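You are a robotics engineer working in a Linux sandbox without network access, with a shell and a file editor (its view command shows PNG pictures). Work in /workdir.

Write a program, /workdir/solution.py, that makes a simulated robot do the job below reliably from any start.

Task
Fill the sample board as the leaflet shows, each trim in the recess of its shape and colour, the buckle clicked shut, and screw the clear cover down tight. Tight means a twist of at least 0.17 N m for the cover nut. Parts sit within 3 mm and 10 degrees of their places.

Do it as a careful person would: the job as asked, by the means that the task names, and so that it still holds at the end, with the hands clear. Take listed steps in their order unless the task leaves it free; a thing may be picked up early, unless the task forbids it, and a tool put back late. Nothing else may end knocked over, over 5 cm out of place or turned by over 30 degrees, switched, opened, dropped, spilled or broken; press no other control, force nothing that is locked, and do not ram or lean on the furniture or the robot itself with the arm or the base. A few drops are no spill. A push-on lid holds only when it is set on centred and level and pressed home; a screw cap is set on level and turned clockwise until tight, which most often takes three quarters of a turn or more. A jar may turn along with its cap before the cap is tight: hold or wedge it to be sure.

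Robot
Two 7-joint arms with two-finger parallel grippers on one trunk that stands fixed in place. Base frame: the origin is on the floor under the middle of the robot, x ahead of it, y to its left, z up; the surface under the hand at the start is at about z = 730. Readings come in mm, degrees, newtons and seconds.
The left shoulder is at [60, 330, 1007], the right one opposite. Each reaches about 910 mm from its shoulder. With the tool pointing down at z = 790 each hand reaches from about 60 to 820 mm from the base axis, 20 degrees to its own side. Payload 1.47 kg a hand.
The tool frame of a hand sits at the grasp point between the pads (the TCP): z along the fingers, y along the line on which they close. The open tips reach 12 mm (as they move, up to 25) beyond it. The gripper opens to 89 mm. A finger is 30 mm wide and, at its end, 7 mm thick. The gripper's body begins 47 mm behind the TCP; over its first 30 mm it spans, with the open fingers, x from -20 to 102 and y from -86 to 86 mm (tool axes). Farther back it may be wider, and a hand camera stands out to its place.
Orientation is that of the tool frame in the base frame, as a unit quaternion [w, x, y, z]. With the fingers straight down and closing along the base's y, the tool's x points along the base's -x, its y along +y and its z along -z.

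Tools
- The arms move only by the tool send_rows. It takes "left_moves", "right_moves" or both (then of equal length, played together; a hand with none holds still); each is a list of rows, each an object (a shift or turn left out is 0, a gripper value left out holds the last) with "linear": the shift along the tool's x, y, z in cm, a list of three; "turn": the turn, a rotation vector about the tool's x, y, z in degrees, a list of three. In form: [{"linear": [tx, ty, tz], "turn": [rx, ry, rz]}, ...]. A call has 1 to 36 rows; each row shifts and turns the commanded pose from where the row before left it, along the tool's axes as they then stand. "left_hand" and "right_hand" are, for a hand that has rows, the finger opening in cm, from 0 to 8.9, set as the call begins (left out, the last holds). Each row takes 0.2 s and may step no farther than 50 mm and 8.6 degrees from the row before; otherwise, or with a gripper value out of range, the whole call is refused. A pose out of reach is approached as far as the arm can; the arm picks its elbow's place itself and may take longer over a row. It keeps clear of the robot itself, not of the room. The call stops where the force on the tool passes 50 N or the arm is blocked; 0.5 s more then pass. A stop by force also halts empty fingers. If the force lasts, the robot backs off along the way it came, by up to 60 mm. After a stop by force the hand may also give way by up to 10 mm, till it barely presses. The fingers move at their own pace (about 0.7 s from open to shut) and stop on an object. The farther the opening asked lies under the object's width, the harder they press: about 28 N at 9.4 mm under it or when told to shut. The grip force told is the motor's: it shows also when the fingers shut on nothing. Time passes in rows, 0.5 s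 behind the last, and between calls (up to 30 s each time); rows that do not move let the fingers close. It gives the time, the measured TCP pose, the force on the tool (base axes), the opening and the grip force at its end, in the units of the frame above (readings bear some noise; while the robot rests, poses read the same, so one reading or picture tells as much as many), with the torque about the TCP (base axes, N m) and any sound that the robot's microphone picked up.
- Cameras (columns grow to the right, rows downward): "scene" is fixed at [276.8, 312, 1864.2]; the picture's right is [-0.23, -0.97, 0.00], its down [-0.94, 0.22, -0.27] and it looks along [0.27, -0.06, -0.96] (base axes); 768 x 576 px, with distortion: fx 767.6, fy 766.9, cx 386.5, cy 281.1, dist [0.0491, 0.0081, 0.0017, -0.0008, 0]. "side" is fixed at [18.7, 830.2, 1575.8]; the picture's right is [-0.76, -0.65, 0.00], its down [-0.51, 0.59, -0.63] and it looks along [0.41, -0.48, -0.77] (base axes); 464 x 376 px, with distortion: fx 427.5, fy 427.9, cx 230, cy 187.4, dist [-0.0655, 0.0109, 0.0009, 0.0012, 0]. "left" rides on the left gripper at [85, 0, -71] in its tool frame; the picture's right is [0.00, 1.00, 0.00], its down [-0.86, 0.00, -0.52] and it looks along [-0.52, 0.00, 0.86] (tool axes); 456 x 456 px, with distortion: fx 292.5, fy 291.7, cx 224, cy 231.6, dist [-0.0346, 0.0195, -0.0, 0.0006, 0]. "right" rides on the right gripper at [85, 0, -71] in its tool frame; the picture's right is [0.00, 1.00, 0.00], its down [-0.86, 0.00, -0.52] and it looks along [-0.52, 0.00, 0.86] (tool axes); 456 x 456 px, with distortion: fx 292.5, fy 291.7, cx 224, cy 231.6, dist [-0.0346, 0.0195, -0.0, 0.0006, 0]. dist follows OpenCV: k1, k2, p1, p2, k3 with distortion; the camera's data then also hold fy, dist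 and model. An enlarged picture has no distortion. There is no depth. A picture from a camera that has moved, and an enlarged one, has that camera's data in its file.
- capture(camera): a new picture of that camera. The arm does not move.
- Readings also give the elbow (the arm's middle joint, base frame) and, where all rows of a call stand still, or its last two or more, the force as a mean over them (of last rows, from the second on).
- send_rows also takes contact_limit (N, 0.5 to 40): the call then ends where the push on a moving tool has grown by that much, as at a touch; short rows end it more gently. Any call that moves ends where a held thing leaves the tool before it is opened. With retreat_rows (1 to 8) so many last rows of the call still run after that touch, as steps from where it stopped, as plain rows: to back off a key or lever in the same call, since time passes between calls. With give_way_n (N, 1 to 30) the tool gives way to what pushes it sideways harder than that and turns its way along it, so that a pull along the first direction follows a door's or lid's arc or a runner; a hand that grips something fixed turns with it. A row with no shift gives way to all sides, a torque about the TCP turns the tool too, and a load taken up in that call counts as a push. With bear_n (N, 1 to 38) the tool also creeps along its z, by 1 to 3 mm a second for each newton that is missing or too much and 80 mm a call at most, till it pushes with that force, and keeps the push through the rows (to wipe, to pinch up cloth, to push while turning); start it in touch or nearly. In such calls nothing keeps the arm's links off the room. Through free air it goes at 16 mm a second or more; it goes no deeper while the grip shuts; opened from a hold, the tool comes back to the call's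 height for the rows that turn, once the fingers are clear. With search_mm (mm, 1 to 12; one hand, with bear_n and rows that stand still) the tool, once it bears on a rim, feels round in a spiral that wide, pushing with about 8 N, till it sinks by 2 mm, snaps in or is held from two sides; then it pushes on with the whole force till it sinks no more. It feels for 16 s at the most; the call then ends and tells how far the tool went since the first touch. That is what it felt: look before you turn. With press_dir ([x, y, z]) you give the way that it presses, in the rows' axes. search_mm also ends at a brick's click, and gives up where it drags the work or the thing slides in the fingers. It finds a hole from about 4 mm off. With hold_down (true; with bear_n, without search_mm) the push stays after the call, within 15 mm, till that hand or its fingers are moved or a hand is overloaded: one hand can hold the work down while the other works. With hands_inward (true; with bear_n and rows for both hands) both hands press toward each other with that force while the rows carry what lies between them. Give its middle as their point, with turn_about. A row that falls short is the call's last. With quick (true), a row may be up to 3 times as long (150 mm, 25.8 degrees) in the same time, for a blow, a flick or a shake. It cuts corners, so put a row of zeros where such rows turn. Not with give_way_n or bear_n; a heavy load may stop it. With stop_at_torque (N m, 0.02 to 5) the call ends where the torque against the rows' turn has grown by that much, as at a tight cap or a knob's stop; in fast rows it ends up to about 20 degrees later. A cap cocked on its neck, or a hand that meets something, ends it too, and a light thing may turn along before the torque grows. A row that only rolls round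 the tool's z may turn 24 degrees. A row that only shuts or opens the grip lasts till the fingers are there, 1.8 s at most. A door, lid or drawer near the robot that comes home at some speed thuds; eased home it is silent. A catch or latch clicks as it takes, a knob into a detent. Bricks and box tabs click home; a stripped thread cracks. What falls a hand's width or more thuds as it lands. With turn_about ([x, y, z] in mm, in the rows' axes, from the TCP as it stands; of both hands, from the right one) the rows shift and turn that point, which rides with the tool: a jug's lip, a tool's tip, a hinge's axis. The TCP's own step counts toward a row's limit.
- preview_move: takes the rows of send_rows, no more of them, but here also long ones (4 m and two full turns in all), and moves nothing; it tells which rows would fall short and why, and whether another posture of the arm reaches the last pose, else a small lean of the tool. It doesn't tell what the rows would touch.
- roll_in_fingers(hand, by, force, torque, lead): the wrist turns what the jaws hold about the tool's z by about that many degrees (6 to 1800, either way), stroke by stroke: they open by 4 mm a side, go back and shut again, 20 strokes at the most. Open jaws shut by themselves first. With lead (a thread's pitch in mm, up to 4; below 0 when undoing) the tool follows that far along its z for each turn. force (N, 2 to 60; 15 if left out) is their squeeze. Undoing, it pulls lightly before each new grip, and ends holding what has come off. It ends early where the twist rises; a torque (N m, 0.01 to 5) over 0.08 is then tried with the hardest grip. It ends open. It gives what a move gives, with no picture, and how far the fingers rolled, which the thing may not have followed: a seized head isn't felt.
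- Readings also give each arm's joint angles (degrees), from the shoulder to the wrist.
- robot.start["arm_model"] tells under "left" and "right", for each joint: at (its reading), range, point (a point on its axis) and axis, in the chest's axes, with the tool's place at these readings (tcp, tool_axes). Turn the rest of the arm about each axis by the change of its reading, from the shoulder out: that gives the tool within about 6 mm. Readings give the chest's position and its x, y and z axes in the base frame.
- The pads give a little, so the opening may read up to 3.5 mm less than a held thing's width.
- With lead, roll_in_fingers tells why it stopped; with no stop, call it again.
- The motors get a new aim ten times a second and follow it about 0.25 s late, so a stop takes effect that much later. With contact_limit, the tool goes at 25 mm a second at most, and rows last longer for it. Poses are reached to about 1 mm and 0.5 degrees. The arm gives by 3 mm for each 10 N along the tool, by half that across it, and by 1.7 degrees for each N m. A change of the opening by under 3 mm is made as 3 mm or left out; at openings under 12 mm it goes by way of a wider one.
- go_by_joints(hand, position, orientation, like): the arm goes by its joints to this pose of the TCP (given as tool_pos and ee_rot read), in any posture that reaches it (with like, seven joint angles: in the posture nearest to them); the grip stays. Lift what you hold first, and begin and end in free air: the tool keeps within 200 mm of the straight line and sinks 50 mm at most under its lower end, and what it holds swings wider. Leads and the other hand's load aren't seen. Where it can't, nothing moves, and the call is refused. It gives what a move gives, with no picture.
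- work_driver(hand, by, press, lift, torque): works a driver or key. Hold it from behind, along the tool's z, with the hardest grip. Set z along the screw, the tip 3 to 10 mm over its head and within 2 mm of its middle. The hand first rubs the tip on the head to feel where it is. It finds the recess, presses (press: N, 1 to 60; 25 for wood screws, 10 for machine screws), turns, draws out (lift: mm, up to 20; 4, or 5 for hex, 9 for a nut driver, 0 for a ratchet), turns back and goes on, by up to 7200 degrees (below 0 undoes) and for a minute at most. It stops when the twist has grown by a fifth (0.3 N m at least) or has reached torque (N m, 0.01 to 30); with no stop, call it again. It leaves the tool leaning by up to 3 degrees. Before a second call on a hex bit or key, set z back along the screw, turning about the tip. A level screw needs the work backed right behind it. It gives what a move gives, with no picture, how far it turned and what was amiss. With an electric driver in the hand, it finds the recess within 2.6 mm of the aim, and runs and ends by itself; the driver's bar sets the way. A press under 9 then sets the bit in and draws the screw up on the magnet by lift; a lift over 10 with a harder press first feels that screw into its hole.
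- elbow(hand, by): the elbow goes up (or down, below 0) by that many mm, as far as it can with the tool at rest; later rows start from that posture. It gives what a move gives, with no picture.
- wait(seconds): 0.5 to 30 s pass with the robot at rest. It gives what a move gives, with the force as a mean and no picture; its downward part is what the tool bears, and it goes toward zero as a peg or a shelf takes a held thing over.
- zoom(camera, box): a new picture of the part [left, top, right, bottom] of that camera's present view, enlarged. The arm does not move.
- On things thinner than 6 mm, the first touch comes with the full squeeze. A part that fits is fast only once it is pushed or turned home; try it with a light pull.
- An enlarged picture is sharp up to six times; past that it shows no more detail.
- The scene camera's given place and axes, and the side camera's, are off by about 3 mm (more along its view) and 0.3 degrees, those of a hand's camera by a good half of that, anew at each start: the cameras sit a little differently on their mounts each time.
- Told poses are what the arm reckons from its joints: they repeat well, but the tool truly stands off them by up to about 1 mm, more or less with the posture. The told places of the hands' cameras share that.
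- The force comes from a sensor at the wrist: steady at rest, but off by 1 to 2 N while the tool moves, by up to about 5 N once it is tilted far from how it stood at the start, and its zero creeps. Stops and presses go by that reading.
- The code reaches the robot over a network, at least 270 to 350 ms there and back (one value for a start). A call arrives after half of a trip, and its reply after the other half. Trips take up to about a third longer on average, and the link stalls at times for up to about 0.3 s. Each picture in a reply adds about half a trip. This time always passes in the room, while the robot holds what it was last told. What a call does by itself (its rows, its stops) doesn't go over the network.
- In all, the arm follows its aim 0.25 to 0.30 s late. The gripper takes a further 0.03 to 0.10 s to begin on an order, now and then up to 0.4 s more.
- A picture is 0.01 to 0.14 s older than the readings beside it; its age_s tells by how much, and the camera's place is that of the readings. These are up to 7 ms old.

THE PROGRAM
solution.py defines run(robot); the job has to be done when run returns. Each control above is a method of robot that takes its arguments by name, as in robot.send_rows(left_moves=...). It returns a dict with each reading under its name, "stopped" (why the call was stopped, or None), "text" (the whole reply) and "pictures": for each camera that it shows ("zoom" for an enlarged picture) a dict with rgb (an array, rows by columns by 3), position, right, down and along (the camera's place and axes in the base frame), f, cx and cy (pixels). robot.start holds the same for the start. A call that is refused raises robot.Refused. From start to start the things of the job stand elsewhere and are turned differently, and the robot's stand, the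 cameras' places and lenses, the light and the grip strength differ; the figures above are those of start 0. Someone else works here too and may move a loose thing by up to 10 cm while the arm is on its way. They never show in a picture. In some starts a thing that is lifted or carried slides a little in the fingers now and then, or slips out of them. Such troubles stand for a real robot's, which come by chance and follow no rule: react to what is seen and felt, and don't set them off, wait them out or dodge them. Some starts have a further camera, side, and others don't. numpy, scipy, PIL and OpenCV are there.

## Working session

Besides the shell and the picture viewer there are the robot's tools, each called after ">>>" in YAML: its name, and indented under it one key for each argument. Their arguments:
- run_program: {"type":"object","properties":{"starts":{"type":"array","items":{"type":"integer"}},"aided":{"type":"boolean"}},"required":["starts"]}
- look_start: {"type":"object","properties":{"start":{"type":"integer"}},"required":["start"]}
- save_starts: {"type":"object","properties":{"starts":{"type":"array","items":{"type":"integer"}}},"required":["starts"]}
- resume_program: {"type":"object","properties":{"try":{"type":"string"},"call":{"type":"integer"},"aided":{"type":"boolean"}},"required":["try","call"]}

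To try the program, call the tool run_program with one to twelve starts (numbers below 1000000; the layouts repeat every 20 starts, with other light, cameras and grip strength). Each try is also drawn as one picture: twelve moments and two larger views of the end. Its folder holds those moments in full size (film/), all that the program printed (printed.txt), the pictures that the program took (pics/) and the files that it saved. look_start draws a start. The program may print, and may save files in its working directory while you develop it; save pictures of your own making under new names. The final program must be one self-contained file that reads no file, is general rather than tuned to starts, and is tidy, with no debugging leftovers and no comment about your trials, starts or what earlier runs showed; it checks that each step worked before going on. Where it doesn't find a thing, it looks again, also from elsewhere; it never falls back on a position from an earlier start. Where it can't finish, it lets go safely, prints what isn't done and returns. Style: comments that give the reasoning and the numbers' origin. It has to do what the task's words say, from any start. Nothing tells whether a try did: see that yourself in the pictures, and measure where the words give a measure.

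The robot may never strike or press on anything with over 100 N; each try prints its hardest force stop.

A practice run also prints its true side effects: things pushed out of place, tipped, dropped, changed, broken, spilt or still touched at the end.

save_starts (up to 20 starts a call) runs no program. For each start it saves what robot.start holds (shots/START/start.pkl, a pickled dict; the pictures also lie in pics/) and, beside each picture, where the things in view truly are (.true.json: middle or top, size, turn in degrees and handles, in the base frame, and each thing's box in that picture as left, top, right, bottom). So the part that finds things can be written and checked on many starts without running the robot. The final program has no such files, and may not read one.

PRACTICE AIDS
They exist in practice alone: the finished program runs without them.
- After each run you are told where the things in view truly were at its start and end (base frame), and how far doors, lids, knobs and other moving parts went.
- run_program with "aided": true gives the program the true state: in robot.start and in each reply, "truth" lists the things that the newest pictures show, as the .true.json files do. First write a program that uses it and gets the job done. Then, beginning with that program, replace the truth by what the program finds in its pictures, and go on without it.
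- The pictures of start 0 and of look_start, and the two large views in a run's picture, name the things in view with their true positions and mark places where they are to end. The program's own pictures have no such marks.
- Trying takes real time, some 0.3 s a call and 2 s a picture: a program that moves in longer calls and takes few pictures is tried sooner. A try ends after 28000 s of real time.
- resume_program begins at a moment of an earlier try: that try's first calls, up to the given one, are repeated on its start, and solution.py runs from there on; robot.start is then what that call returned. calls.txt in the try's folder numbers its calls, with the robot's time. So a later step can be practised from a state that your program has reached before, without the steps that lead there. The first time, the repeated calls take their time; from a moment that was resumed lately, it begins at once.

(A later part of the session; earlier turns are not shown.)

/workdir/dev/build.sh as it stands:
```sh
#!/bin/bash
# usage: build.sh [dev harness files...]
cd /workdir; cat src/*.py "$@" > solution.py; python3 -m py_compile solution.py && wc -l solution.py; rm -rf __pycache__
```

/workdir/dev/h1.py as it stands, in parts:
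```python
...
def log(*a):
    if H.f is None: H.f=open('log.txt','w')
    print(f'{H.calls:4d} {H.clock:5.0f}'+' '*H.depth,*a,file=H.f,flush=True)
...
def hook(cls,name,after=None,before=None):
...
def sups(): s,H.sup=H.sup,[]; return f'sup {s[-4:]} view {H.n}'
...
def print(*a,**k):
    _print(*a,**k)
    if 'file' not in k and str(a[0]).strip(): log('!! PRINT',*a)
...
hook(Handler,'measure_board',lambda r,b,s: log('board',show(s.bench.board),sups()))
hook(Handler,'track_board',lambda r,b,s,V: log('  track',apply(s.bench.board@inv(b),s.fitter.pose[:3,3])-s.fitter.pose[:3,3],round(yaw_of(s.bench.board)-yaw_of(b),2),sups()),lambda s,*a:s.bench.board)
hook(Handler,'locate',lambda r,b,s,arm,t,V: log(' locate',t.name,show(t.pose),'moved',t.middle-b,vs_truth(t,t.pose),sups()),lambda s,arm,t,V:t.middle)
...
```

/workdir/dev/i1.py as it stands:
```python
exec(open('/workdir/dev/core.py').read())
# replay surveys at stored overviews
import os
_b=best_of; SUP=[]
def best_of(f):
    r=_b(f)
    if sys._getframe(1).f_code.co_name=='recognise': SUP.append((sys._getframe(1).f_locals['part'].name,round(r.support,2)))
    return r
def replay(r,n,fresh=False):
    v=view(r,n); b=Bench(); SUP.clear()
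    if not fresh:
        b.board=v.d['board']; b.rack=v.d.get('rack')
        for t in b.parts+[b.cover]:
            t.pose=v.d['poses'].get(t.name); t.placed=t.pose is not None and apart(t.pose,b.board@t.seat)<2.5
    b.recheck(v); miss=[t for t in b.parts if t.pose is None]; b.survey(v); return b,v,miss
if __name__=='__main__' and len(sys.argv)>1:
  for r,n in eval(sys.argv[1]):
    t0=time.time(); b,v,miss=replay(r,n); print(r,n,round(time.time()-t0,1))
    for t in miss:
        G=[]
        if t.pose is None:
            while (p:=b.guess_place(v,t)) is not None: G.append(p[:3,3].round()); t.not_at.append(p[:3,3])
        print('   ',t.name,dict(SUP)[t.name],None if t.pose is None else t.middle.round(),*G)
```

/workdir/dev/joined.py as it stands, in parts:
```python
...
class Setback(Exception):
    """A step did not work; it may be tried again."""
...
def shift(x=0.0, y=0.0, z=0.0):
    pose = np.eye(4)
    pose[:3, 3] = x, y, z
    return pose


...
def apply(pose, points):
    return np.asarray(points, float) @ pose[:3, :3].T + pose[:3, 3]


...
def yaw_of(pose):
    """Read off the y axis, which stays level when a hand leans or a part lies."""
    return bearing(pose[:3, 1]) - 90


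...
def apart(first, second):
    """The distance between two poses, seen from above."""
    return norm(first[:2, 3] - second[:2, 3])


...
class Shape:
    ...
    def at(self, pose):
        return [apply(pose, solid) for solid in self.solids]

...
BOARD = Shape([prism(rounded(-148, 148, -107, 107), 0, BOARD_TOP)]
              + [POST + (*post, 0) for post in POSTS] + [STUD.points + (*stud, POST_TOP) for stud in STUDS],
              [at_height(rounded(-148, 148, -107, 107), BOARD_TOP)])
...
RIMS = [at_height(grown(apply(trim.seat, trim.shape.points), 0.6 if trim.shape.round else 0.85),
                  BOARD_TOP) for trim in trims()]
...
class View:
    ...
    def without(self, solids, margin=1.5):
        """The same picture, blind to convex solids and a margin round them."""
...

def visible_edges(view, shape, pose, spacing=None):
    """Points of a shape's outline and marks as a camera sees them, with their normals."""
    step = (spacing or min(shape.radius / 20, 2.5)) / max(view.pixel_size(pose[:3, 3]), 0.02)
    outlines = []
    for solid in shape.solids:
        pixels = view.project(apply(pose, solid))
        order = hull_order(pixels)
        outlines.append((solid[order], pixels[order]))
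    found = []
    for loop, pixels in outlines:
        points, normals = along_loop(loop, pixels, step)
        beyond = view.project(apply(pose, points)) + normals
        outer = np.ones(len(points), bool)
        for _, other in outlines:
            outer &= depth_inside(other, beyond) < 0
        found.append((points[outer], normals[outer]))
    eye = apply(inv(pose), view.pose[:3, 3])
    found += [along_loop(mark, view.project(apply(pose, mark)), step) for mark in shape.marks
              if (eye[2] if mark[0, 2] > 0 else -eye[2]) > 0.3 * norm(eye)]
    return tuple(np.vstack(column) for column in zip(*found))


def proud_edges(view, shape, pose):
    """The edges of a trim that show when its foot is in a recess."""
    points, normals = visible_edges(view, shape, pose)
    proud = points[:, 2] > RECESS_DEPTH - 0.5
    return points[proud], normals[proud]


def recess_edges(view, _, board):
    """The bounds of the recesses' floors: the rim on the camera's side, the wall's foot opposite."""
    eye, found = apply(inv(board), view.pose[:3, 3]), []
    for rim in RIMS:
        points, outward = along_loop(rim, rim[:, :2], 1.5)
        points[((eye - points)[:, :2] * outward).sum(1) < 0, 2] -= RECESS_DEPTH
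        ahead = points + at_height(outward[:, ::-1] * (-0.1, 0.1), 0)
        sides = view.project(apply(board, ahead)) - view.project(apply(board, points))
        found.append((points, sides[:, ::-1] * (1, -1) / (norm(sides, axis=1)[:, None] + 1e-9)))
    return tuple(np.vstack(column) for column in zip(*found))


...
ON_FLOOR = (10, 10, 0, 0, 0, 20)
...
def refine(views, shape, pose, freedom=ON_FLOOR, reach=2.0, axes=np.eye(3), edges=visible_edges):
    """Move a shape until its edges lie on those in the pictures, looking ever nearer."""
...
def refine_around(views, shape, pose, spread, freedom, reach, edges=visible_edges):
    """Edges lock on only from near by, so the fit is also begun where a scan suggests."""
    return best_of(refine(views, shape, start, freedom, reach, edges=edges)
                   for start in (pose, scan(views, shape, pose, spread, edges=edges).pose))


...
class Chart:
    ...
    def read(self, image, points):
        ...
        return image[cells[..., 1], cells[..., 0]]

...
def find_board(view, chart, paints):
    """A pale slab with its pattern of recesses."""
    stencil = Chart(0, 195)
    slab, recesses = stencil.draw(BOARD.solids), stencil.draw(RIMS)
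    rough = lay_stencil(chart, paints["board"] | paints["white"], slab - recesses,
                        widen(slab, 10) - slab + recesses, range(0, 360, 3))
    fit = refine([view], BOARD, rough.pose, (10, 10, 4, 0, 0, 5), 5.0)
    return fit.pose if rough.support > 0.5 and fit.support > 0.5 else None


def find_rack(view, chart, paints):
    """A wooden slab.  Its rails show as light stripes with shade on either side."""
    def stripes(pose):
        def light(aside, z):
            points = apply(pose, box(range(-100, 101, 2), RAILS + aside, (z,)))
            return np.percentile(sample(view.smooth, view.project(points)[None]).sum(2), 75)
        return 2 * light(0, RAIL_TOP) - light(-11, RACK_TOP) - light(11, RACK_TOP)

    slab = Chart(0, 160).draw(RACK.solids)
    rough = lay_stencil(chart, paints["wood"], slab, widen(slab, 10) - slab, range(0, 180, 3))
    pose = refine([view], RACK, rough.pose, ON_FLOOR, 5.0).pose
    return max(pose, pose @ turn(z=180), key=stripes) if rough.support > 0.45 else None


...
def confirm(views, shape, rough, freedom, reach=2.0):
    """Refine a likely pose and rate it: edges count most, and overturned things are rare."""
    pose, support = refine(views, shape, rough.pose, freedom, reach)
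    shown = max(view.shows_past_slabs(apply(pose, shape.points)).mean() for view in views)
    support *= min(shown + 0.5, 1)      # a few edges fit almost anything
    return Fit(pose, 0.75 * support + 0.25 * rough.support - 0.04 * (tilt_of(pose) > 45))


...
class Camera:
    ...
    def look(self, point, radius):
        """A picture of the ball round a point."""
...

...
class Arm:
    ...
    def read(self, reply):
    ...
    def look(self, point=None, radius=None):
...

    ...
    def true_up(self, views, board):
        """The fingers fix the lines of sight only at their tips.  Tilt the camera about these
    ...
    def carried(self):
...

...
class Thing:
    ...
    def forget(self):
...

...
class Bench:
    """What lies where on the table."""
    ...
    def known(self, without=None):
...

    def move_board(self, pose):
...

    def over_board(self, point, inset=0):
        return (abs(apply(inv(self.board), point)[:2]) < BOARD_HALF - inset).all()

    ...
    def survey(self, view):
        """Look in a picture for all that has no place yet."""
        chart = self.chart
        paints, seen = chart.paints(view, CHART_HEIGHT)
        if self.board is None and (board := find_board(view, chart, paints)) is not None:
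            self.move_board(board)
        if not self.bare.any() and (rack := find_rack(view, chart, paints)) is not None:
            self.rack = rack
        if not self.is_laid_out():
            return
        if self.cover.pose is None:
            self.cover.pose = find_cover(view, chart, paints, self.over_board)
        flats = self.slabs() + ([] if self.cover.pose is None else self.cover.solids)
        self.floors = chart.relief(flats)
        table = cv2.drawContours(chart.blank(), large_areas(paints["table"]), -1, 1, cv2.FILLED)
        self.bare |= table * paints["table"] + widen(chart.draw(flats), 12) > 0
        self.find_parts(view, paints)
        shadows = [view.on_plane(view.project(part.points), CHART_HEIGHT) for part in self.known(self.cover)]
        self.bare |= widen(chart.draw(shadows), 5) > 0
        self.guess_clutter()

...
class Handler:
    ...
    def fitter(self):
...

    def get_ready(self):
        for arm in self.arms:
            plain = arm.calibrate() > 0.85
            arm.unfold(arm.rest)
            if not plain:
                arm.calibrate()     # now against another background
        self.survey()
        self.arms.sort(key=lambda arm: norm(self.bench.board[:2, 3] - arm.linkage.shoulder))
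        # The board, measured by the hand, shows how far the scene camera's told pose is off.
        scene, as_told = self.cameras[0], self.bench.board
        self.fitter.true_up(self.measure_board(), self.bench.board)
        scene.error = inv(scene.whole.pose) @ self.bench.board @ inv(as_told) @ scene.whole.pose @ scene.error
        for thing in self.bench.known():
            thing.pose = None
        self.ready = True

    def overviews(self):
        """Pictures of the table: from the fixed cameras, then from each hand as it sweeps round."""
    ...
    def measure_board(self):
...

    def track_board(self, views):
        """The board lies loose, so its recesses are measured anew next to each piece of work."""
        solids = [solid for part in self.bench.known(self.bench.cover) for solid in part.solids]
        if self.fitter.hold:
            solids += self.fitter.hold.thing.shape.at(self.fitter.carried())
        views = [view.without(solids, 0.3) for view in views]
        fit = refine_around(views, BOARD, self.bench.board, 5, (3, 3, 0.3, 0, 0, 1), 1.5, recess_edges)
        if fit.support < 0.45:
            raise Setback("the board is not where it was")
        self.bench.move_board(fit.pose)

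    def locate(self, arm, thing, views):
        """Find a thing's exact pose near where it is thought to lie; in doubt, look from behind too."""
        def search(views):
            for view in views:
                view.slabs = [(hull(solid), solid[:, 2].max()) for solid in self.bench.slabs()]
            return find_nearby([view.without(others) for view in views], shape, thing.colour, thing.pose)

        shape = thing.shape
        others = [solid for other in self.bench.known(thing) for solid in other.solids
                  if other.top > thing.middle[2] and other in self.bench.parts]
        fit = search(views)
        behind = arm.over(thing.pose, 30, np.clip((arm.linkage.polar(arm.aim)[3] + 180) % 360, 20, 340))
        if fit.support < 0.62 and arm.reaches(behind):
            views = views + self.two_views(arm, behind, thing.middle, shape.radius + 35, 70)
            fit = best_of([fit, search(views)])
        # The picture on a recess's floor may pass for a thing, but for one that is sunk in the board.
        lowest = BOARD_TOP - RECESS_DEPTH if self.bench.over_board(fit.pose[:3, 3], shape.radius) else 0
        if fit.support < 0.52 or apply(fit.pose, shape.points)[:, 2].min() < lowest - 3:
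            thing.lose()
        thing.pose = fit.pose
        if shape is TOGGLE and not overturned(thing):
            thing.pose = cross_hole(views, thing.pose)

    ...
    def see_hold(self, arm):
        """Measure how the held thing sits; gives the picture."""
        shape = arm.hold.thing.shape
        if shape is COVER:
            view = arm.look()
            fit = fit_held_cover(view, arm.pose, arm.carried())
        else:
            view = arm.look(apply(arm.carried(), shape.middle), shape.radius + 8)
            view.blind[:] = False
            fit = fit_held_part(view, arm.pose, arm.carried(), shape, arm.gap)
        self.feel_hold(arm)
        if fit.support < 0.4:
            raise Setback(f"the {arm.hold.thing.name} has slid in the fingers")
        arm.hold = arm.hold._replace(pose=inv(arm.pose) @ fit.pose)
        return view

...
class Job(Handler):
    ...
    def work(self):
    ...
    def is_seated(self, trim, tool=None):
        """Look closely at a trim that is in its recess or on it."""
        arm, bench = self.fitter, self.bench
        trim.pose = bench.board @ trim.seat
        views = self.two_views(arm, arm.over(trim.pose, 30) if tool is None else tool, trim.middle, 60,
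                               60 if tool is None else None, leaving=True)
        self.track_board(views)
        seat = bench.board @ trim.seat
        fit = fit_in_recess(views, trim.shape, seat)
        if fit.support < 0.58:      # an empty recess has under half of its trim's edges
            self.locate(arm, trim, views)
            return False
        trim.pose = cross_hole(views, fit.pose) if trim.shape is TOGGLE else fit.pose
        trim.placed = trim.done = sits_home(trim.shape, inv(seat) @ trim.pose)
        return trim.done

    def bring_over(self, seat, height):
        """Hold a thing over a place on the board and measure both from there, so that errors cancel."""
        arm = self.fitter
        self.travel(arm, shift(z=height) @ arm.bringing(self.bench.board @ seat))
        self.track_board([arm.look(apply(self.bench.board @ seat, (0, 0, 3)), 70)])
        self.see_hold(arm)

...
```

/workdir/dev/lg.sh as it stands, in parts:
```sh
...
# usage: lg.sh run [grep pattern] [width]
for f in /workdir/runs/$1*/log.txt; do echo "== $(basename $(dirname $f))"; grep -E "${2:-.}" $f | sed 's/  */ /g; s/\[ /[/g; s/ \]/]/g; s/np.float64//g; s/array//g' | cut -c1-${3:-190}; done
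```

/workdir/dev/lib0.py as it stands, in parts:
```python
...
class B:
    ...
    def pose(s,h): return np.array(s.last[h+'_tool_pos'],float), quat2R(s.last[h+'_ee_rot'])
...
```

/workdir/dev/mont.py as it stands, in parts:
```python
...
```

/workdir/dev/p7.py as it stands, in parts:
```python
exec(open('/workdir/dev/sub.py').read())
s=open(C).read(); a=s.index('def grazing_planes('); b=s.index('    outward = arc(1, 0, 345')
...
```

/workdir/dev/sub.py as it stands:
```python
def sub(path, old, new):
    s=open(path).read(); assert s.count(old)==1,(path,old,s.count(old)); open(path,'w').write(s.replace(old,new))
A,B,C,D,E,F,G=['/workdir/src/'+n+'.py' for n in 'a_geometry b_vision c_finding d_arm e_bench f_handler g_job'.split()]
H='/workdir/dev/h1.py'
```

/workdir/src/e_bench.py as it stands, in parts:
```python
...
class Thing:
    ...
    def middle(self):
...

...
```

View /workdir/dev/v.png

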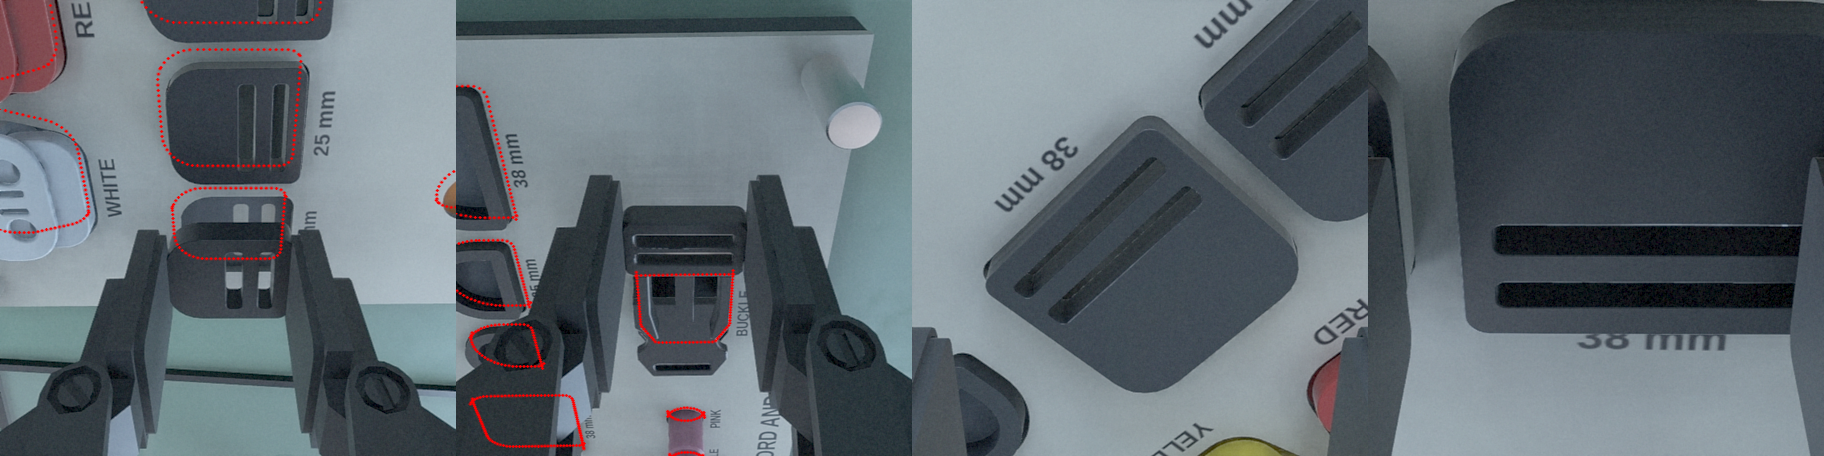

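```bash
cd /workdir && python3 - <<'EOF'
exec(open('dev/sub.py').read())
sub(C,'''    support *= min(shown + 0.5, 1)      #''','''    support *= min(2 * shown, 1)        #''')
sub(C,'''rough.pose, (10, 10, 4, 0, 0, 5), 5.0)
    return fit.pose if rough.support > 0.5''','''rough.pose, ON_FLOOR, 5.0)
    return fit.pose if rough.support > 0.5''')
sub(E,'''        if self.board is None and (board := find_board(view, chart, paints)) is not None:
            self.move_board(board)
        if not self.bare.any() and (rack := find_rack(view, chart, paints)) is not None:
            self.rack = rack
''','''        if not self.bare.any():
            if (board := find_board(view, chart, paints)) is not None:
                self.move_board(board)
            if (rack := find_rack(view, chart, paints)) is not None:
                self.rack = rack
''')
sub(F,'''        # The board, measured by the hand, shows how far the scene camera's told pose is off.
        scene, as_told = self.cameras[0], self.bench.board
        self.fitter.true_up(self.measure_board(), self.bench.board)
        scene.error = inv(scene.whole.pose) @ self.bench.board @ inv(as_told) @ scene.whole.pose @ scene.error
        for thing in self.bench.known():
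            thing.pose = None
''','''        # The board, measured by the hand, shows how far the scene camera's told pose is off.
        view = scene.look(bench.board[:3, 3], 200)
        as_told = refine([view], BOARD, bench.board, (9, 9, 4, 0, 0, 3), 4.0)
        self.fitter.true_up(self.measure_board(), bench.board)
        if as_told.support > 0.5:
            scene.error = scene.error @ inv(view.pose) @ bench.board @ inv(as_told.pose) @ view.pose
        for thing in bench.known():
            thing.forget()
''')
sub(F,'''    def get_ready(self):
''','''    def get_ready(self):
        bench, scene = self.bench, self.cameras[0]
''')
sub(F,'''norm(self.bench.board[:2, 3] - arm''','''norm(bench.board[:2, 3] - arm''')
s=open(F).read(); a=s.index("    def track_board("); b=s.index("    def locate(")
open(F,'w').write(s[:a]+s[b:])
sub(E,'''    def over_board(self, point, inset=0):''','''    def board_edges(self, view, shape, pose):
        """The edges of the board and of the trims that it holds."""
        found = [visible_edges(view, shape, pose)]
        for trim, rim in zip(self.trims, RIMS):
            if trim.placed:
                points, normals = proud_edges(view, trim.shape, pose @ trim.seat)
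                found.append((apply(trim.seat, points[::3]), normals[::3]))
            else:
                found.append(recess_edges(view, shape, pose, [rim]))
        return joined(found)

    def track_board(self, views, carried=()):
        """The board lies loose, so it is measured anew next to each piece of work.

        The trims in it have play, so its recesses have the last word.
        """
        views = [view.without(carried, 0.3) for view in views]
        fit = refine_around(views, BOARD, self.board, 6, (3, 3, 0.3, 0, 0, 1), 2.0, self.board_edges)
        if fit.support < 0.3:
            raise Setback("the board is not where it was")
        self.move_board(fit.pose)
        solids = [solid for part in self.known(self.cover) for solid in part.solids]
        views = [view.without(solids, 0.3) for view in views]
        self.move_board(refine(views, BOARD, fit.pose, (0.7, 0.7, 0.3, 0, 0, 0.3), 1.0, edges=recess_edges).pose)

    def over_board(self, point, inset=0):''')
sub(B,'''def recess_edges(view, _, board):''','''def recess_edges(view, _, board, rims=RIMS):''')
sub(B,'''    for rim in RIMS:
        points, outward''','''    for rim in rims:
        points, outward''')
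s=open(B).read().replace("return tuple(np.vstack(column) for column in zip(*found))","return joined(found)"); open(B,'w').write(s)
sub(B,'''def visible_edges(''','''def joined(edges):
    return tuple(np.vstack(column) for column in zip(*edges))


def visible_edges(''')
sub(G,'''        self.track_board([arm.look(apply(self.bench.board @ seat, (0, 0, 3)), 70)])
''','''        view = arm.look(apply(self.bench.board @ seat, (0, 0, 3)), 70)
        self.bench.track_board([view], arm.hold.thing.shape.at(arm.carried()))
''')
sub(G,'''        self.track_board(views)
        seat =''','''        bench.track_board(views)
        seat =''')
sub(G,'''        self.track_board(views)
        found''','''        self.bench.track_board(views)
        found''')
sub(H,'''hook(Handler,'track_board',lambda r,b,s,V: log('  track',apply(s.bench.board@inv(b),s.fitter.pose[:3,3])-s.fitter.pose[:3,3],round(yaw_of(s.bench.board)-yaw_of(b),2),sups()),lambda s,*a:s.bench.board)''','''hook(Bench,'track_board',lambda r,b,s,*a: log('  track',apply(s.board@inv(b),H.job.fitter.pose[:3,3])-H.job.fitter.pose[:3,3],round(yaw_of(s.board)-yaw_of(b),2),sups()),lambda s,*a:s.board)''')
EOF
cat > dev/i2.py <<'EOF'
exec(open('/workdir/dev/core.py').read())
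import re
_b=best_of; SUP=[]
def best_of(f):
    r=_b(f); SUP.append(r); return r
for r in sys.argv[1:]:
    L=open(glob.glob(f'runs/{r}*/log.txt')[0]).read().splitlines(); out=[]
    for l in L:
        if 'track' not in l: continue
        n=int(l.split()[-1]); v=view(r,n); held=v.d['held']; V=[v] if held is not None else [view(r,n-1),v]
        b=Bench(); b.board=B0=v.d['board']
        for t in b.parts:
            t.pose=v.d['poses'].get(t.name); t.placed=t.pose is not None and apart(t.pose,b.board@t.seat)<2.5
        car=[]; p=v.d['tool'][:3,3]
        t=min(b.trims+[b.plug],key=lambda t:apart(b.board@t.seat@shift(30*(t is b.plug)),v.d['tool']@(held if held is not None else np.eye(4))))
        if held is not None: car=t.shape.at(v.d['tool']@held)
        t.placed=False
        so=[s for q in b.known() for s in q.solids]+car
        old=refine_around([w.without(so,.3) for w in V],BOARD,B0,5,(3,3,.3,0,0,1),1.5,recess_edges)
        res=[]
        for off in ((0,0),(4,-3)):
            b.move_board(shift(*off)@B0)
            try: b.track_board(V,car if held is not None else t.solids if t.pose is not None else [])
            except Setback: pass
            res+=[(apply(SUP[-1].pose@inv(old.pose),p)-p)[:2].round(1),round(SUP[-1].support,2),(apply(b.board@inv(old.pose),p)-p)[:2].round(1),round(yaw_of(b.board)-yaw_of(old.pose),1)]
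        out.append((n,t.name[:9],round(old.support,2),*res))
    for o in out:
        if max(abs(o[5]).max(),abs(o[9]).max())>.35 or o[4]<.5: print(*o)
    print(r,len(out),'min sup',min(o[4] for o in out),'median',np.median([o[4] for o in out]),'rms',np.sqrt(np.mean([o[5]**2 for o in out])))
EOF
python3 dev/i2.py 027_start56 027_start53 027_start51
```

```text
177 20 mm lad 0.4 [ 0.3 -1.4] 0.65 [ 0.2 -1.4] 0.3 [ 0.3 -1.4] 0.65 [ 0.2 -1.4] 0.3
266 buckle pl 0.29 [6.6 5.3] 0.66 [6.6 5.3] 2.6 [6.6 5.3] 0.66 [6.6 5.3] 2.5
271 buckle pl 0.64 [ 1.6 -1.6] 0.66 [ 1.6 -1.6] 2.5 [ 1.6 -1.6] 0.66 [ 1.6 -1.6] 2.5
274 buckle so 0.71 [-0.4 -1. ] 0.68 [-0.6 -0.9] -0.2 [-0.4 -1.2] 0.67 [-0.8 -0.6] -0.3
027_start56 36 min sup 0.53 median 0.715 rms 1.0558698362540293
027_start53 22 min sup 0.54 median 0.675 rms 0.06908492797077576
027_start51 23 min sup 0.61 median 0.74 rms 0.02553769592276246
```

```bash
cd /workdir && sed -i 's/if fit.support < 0.3:\n//' src/e_bench.py && python3 - <<'EOF'
exec(open('dev/sub.py').read())
sub(E,'''        if fit.support < 0.3:
            raise Setback("the board''','''        if fit.support < 0.4:
            raise Setback("the board''')
EOF
nproc; ls -d runs/*/views | sed 's/runs.//; s/.views//' | tr '\n' ' '; cat > dev/i3.py <<'EOF'
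A_=sys_argv=__import__('sys').argv[1:]; __import__('sys').argv[1:]=[]
exec(open('/workdir/dev/i1.py').read())
for r in A_:
    L=[l for l in open(f'runs/{r}/log.txt') if ' survey ' in l]
    n=int(L[1].split()[-1]); t0=time.time(); b,v,miss=replay(r,n,True); P=view(r,n+1).d.get('poses',{})
    bad=[(t.name,None if t.pose is None else t.middle.round()) for t in b.parts+[b.cover] if t.pose is None or (t.name in P and apart(t.pose,P[t.name])>3)]
    print(r,n,len(P),round(time.time()-t0),sorted(SUP,key=lambda s:s[1])[:2],bad)
EOF
```

```text
2
019_start0 020_start0 021_start0 022_start0 023_start41 023_start43 023_start46 023_start47 023_start53 023_start55 023_start58 023_start59 024_start40 024_start41 024_start42 024_start43 024_start44 024_start45 024_start46 024_start47 025_start48 025_start49 025_start50 025_start51 025_start52 025_start53 025_start54 025_start55 025_start56 025_start57 025_start58 025_start59 026_start51 026_start53 026_start56 027_start51 027_start53 027_start56 
```

```bash
cd /workdir && (timeout 560 python3 dev/i3.py $(cd runs; ls -d 024* 025_start4*) > /tmp/a.txt 2>&1 & timeout 560 python3 dev/i3.py $(cd runs; ls -d 025_start5*) > /tmp/b.txt 2>&1; wait); cat /tmp/a.txt /tmp/b.txt | sed 's/np.float64//g'; df -h /workdir | tail -1
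```

```text
024_start40 8 19 18 [('near cover nut', (0.6)), ('far cover nut', (0.66))] [('38 mm strap ring', array([572.,  10.,  22.])), ('20 mm strap ring', array([570.,  80.,  22.])), ('buckle plug', array([633., -67.,  16.]))]
024_start41 8 19 17 [('near cover nut', (0.69)), ('buckle socket', (0.7))] [('buckle plug', array([ 547., -209.,   16.]))]
024_start42 8 19 19 [('near cover nut', (0.71)), ('far cover nut', (0.73))] [('20 mm ladder buckle', array([404., -58.,  23.]))]
024_start43 8 19 20 [('near cover nut', (0.54)), ('far cover nut', (0.73))] [('buckle plug', array([ 509., -113.,   16.]))]
024_start44 8 19 16 [('buckle socket', (0.63)), ('purple toggle', (0.69))] []
024_start45 8 19 20 [('buckle socket', (0.7)), ('red rope lock', (0.73))] [('buckle plug', array([ 603., -210.,   16.]))]
024_start46 8 19 18 [('buckle socket', (0.68)), ('near cover nut', (0.68))] [('pink toggle', array([ 670., -158.,   25.])), ('buckle plug', array([ 656., -260.,   16.]))]
024_start47 8 19 18 [('near cover nut', (0.69)), ('orange toggle', (0.74))] [('buckle plug', array([ 670., -114.,   16.]))]
025_start48 8 19 17 [('near cover nut', (0.73)), ('buckle socket', (0.75))] []
025_start49 8 19 19 [('buckle socket', (0.69)), ('near cover nut', (0.72))] []
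025_start50 8 19 18 [('38 mm ladder buckle', (0.68)), ('near cover nut', (0.69))] []
025_start51 8 19 18 [('buckle socket', (0.7)), ('near cover nut', (0.7))] []
025_start52 8 19 17 [('far cover nut', (0.69)), ('near cover nut', (0.69))] []
025_start53 8 19 17 [('green rope lock', (0.65)), ('far cover nut', (0.66))] [('buckle plug', array([593., -59.,  16.]))]
025_start54 8 19 18 [('38 mm ladder buckle', (0.66)), ('20 mm ladder buckle', (0.69))] []
025_start55 8 19 17 [('far cover nut', (0.68)), ('near cover nut', (0.68))] [('buckle plug', array([ 619., -165.,   16.]))]
025_start56 8 19 15 [('near cover nut', (0.7)), ('far cover nut', (0.71))] []
025_start57 8 19 18 [('near cover nut', (0.61)), ('far cover nut', (0.68))] []
025_start58 8 19 18 [('near cover nut', (0.66)), ('far cover nut', (0.72))] [('buckle plug', array([ 520., -114.,   16.]))]
025_start59 8 19 19 [('near cover nut', (0.7)), ('far cover nut', (0.75))] [('buckle plug', array([ 602., -148.,   16.]))]
/dev/vda        252G  9.1G   73G  12% /
```

```bash
cd /workdir && dev/build.sh dev/h1.py && cat dev/su.sh && python3 -m pyflakes solution.py 2>&1 | head
```

```text
2280 solution.py
#!/bin/bash
# per thing: counts of setback kinds
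for f in /workdir/runs/$1*/log.txt; do echo "== $(basename $(dirname $f))"; grep "PRINT" $f | sed -E 's/^ *([0-9]+) +[0-9]+ !! PRINT (Setback with the )?/\1|/' | awk -F'|' '{k=$2; if(!(k in n)){o[++m]=k; f[k]=$1} n[k]++} END{for(i=1;i<=m;i++) print f[o[i]], n[o[i]]"x", o[i]}' | grep -vE "^[0-9]+ 1x .*has slipped" | sed -E 's/: the [0-9a-z ]*(lock|ring|buckle|socket|plug|toggle|nut) (is|has)/: \2/' | cut -c1-130; grep "force on the tool passed" $f | cut -c1-120; done
python3.13: No module named pyflakes
```

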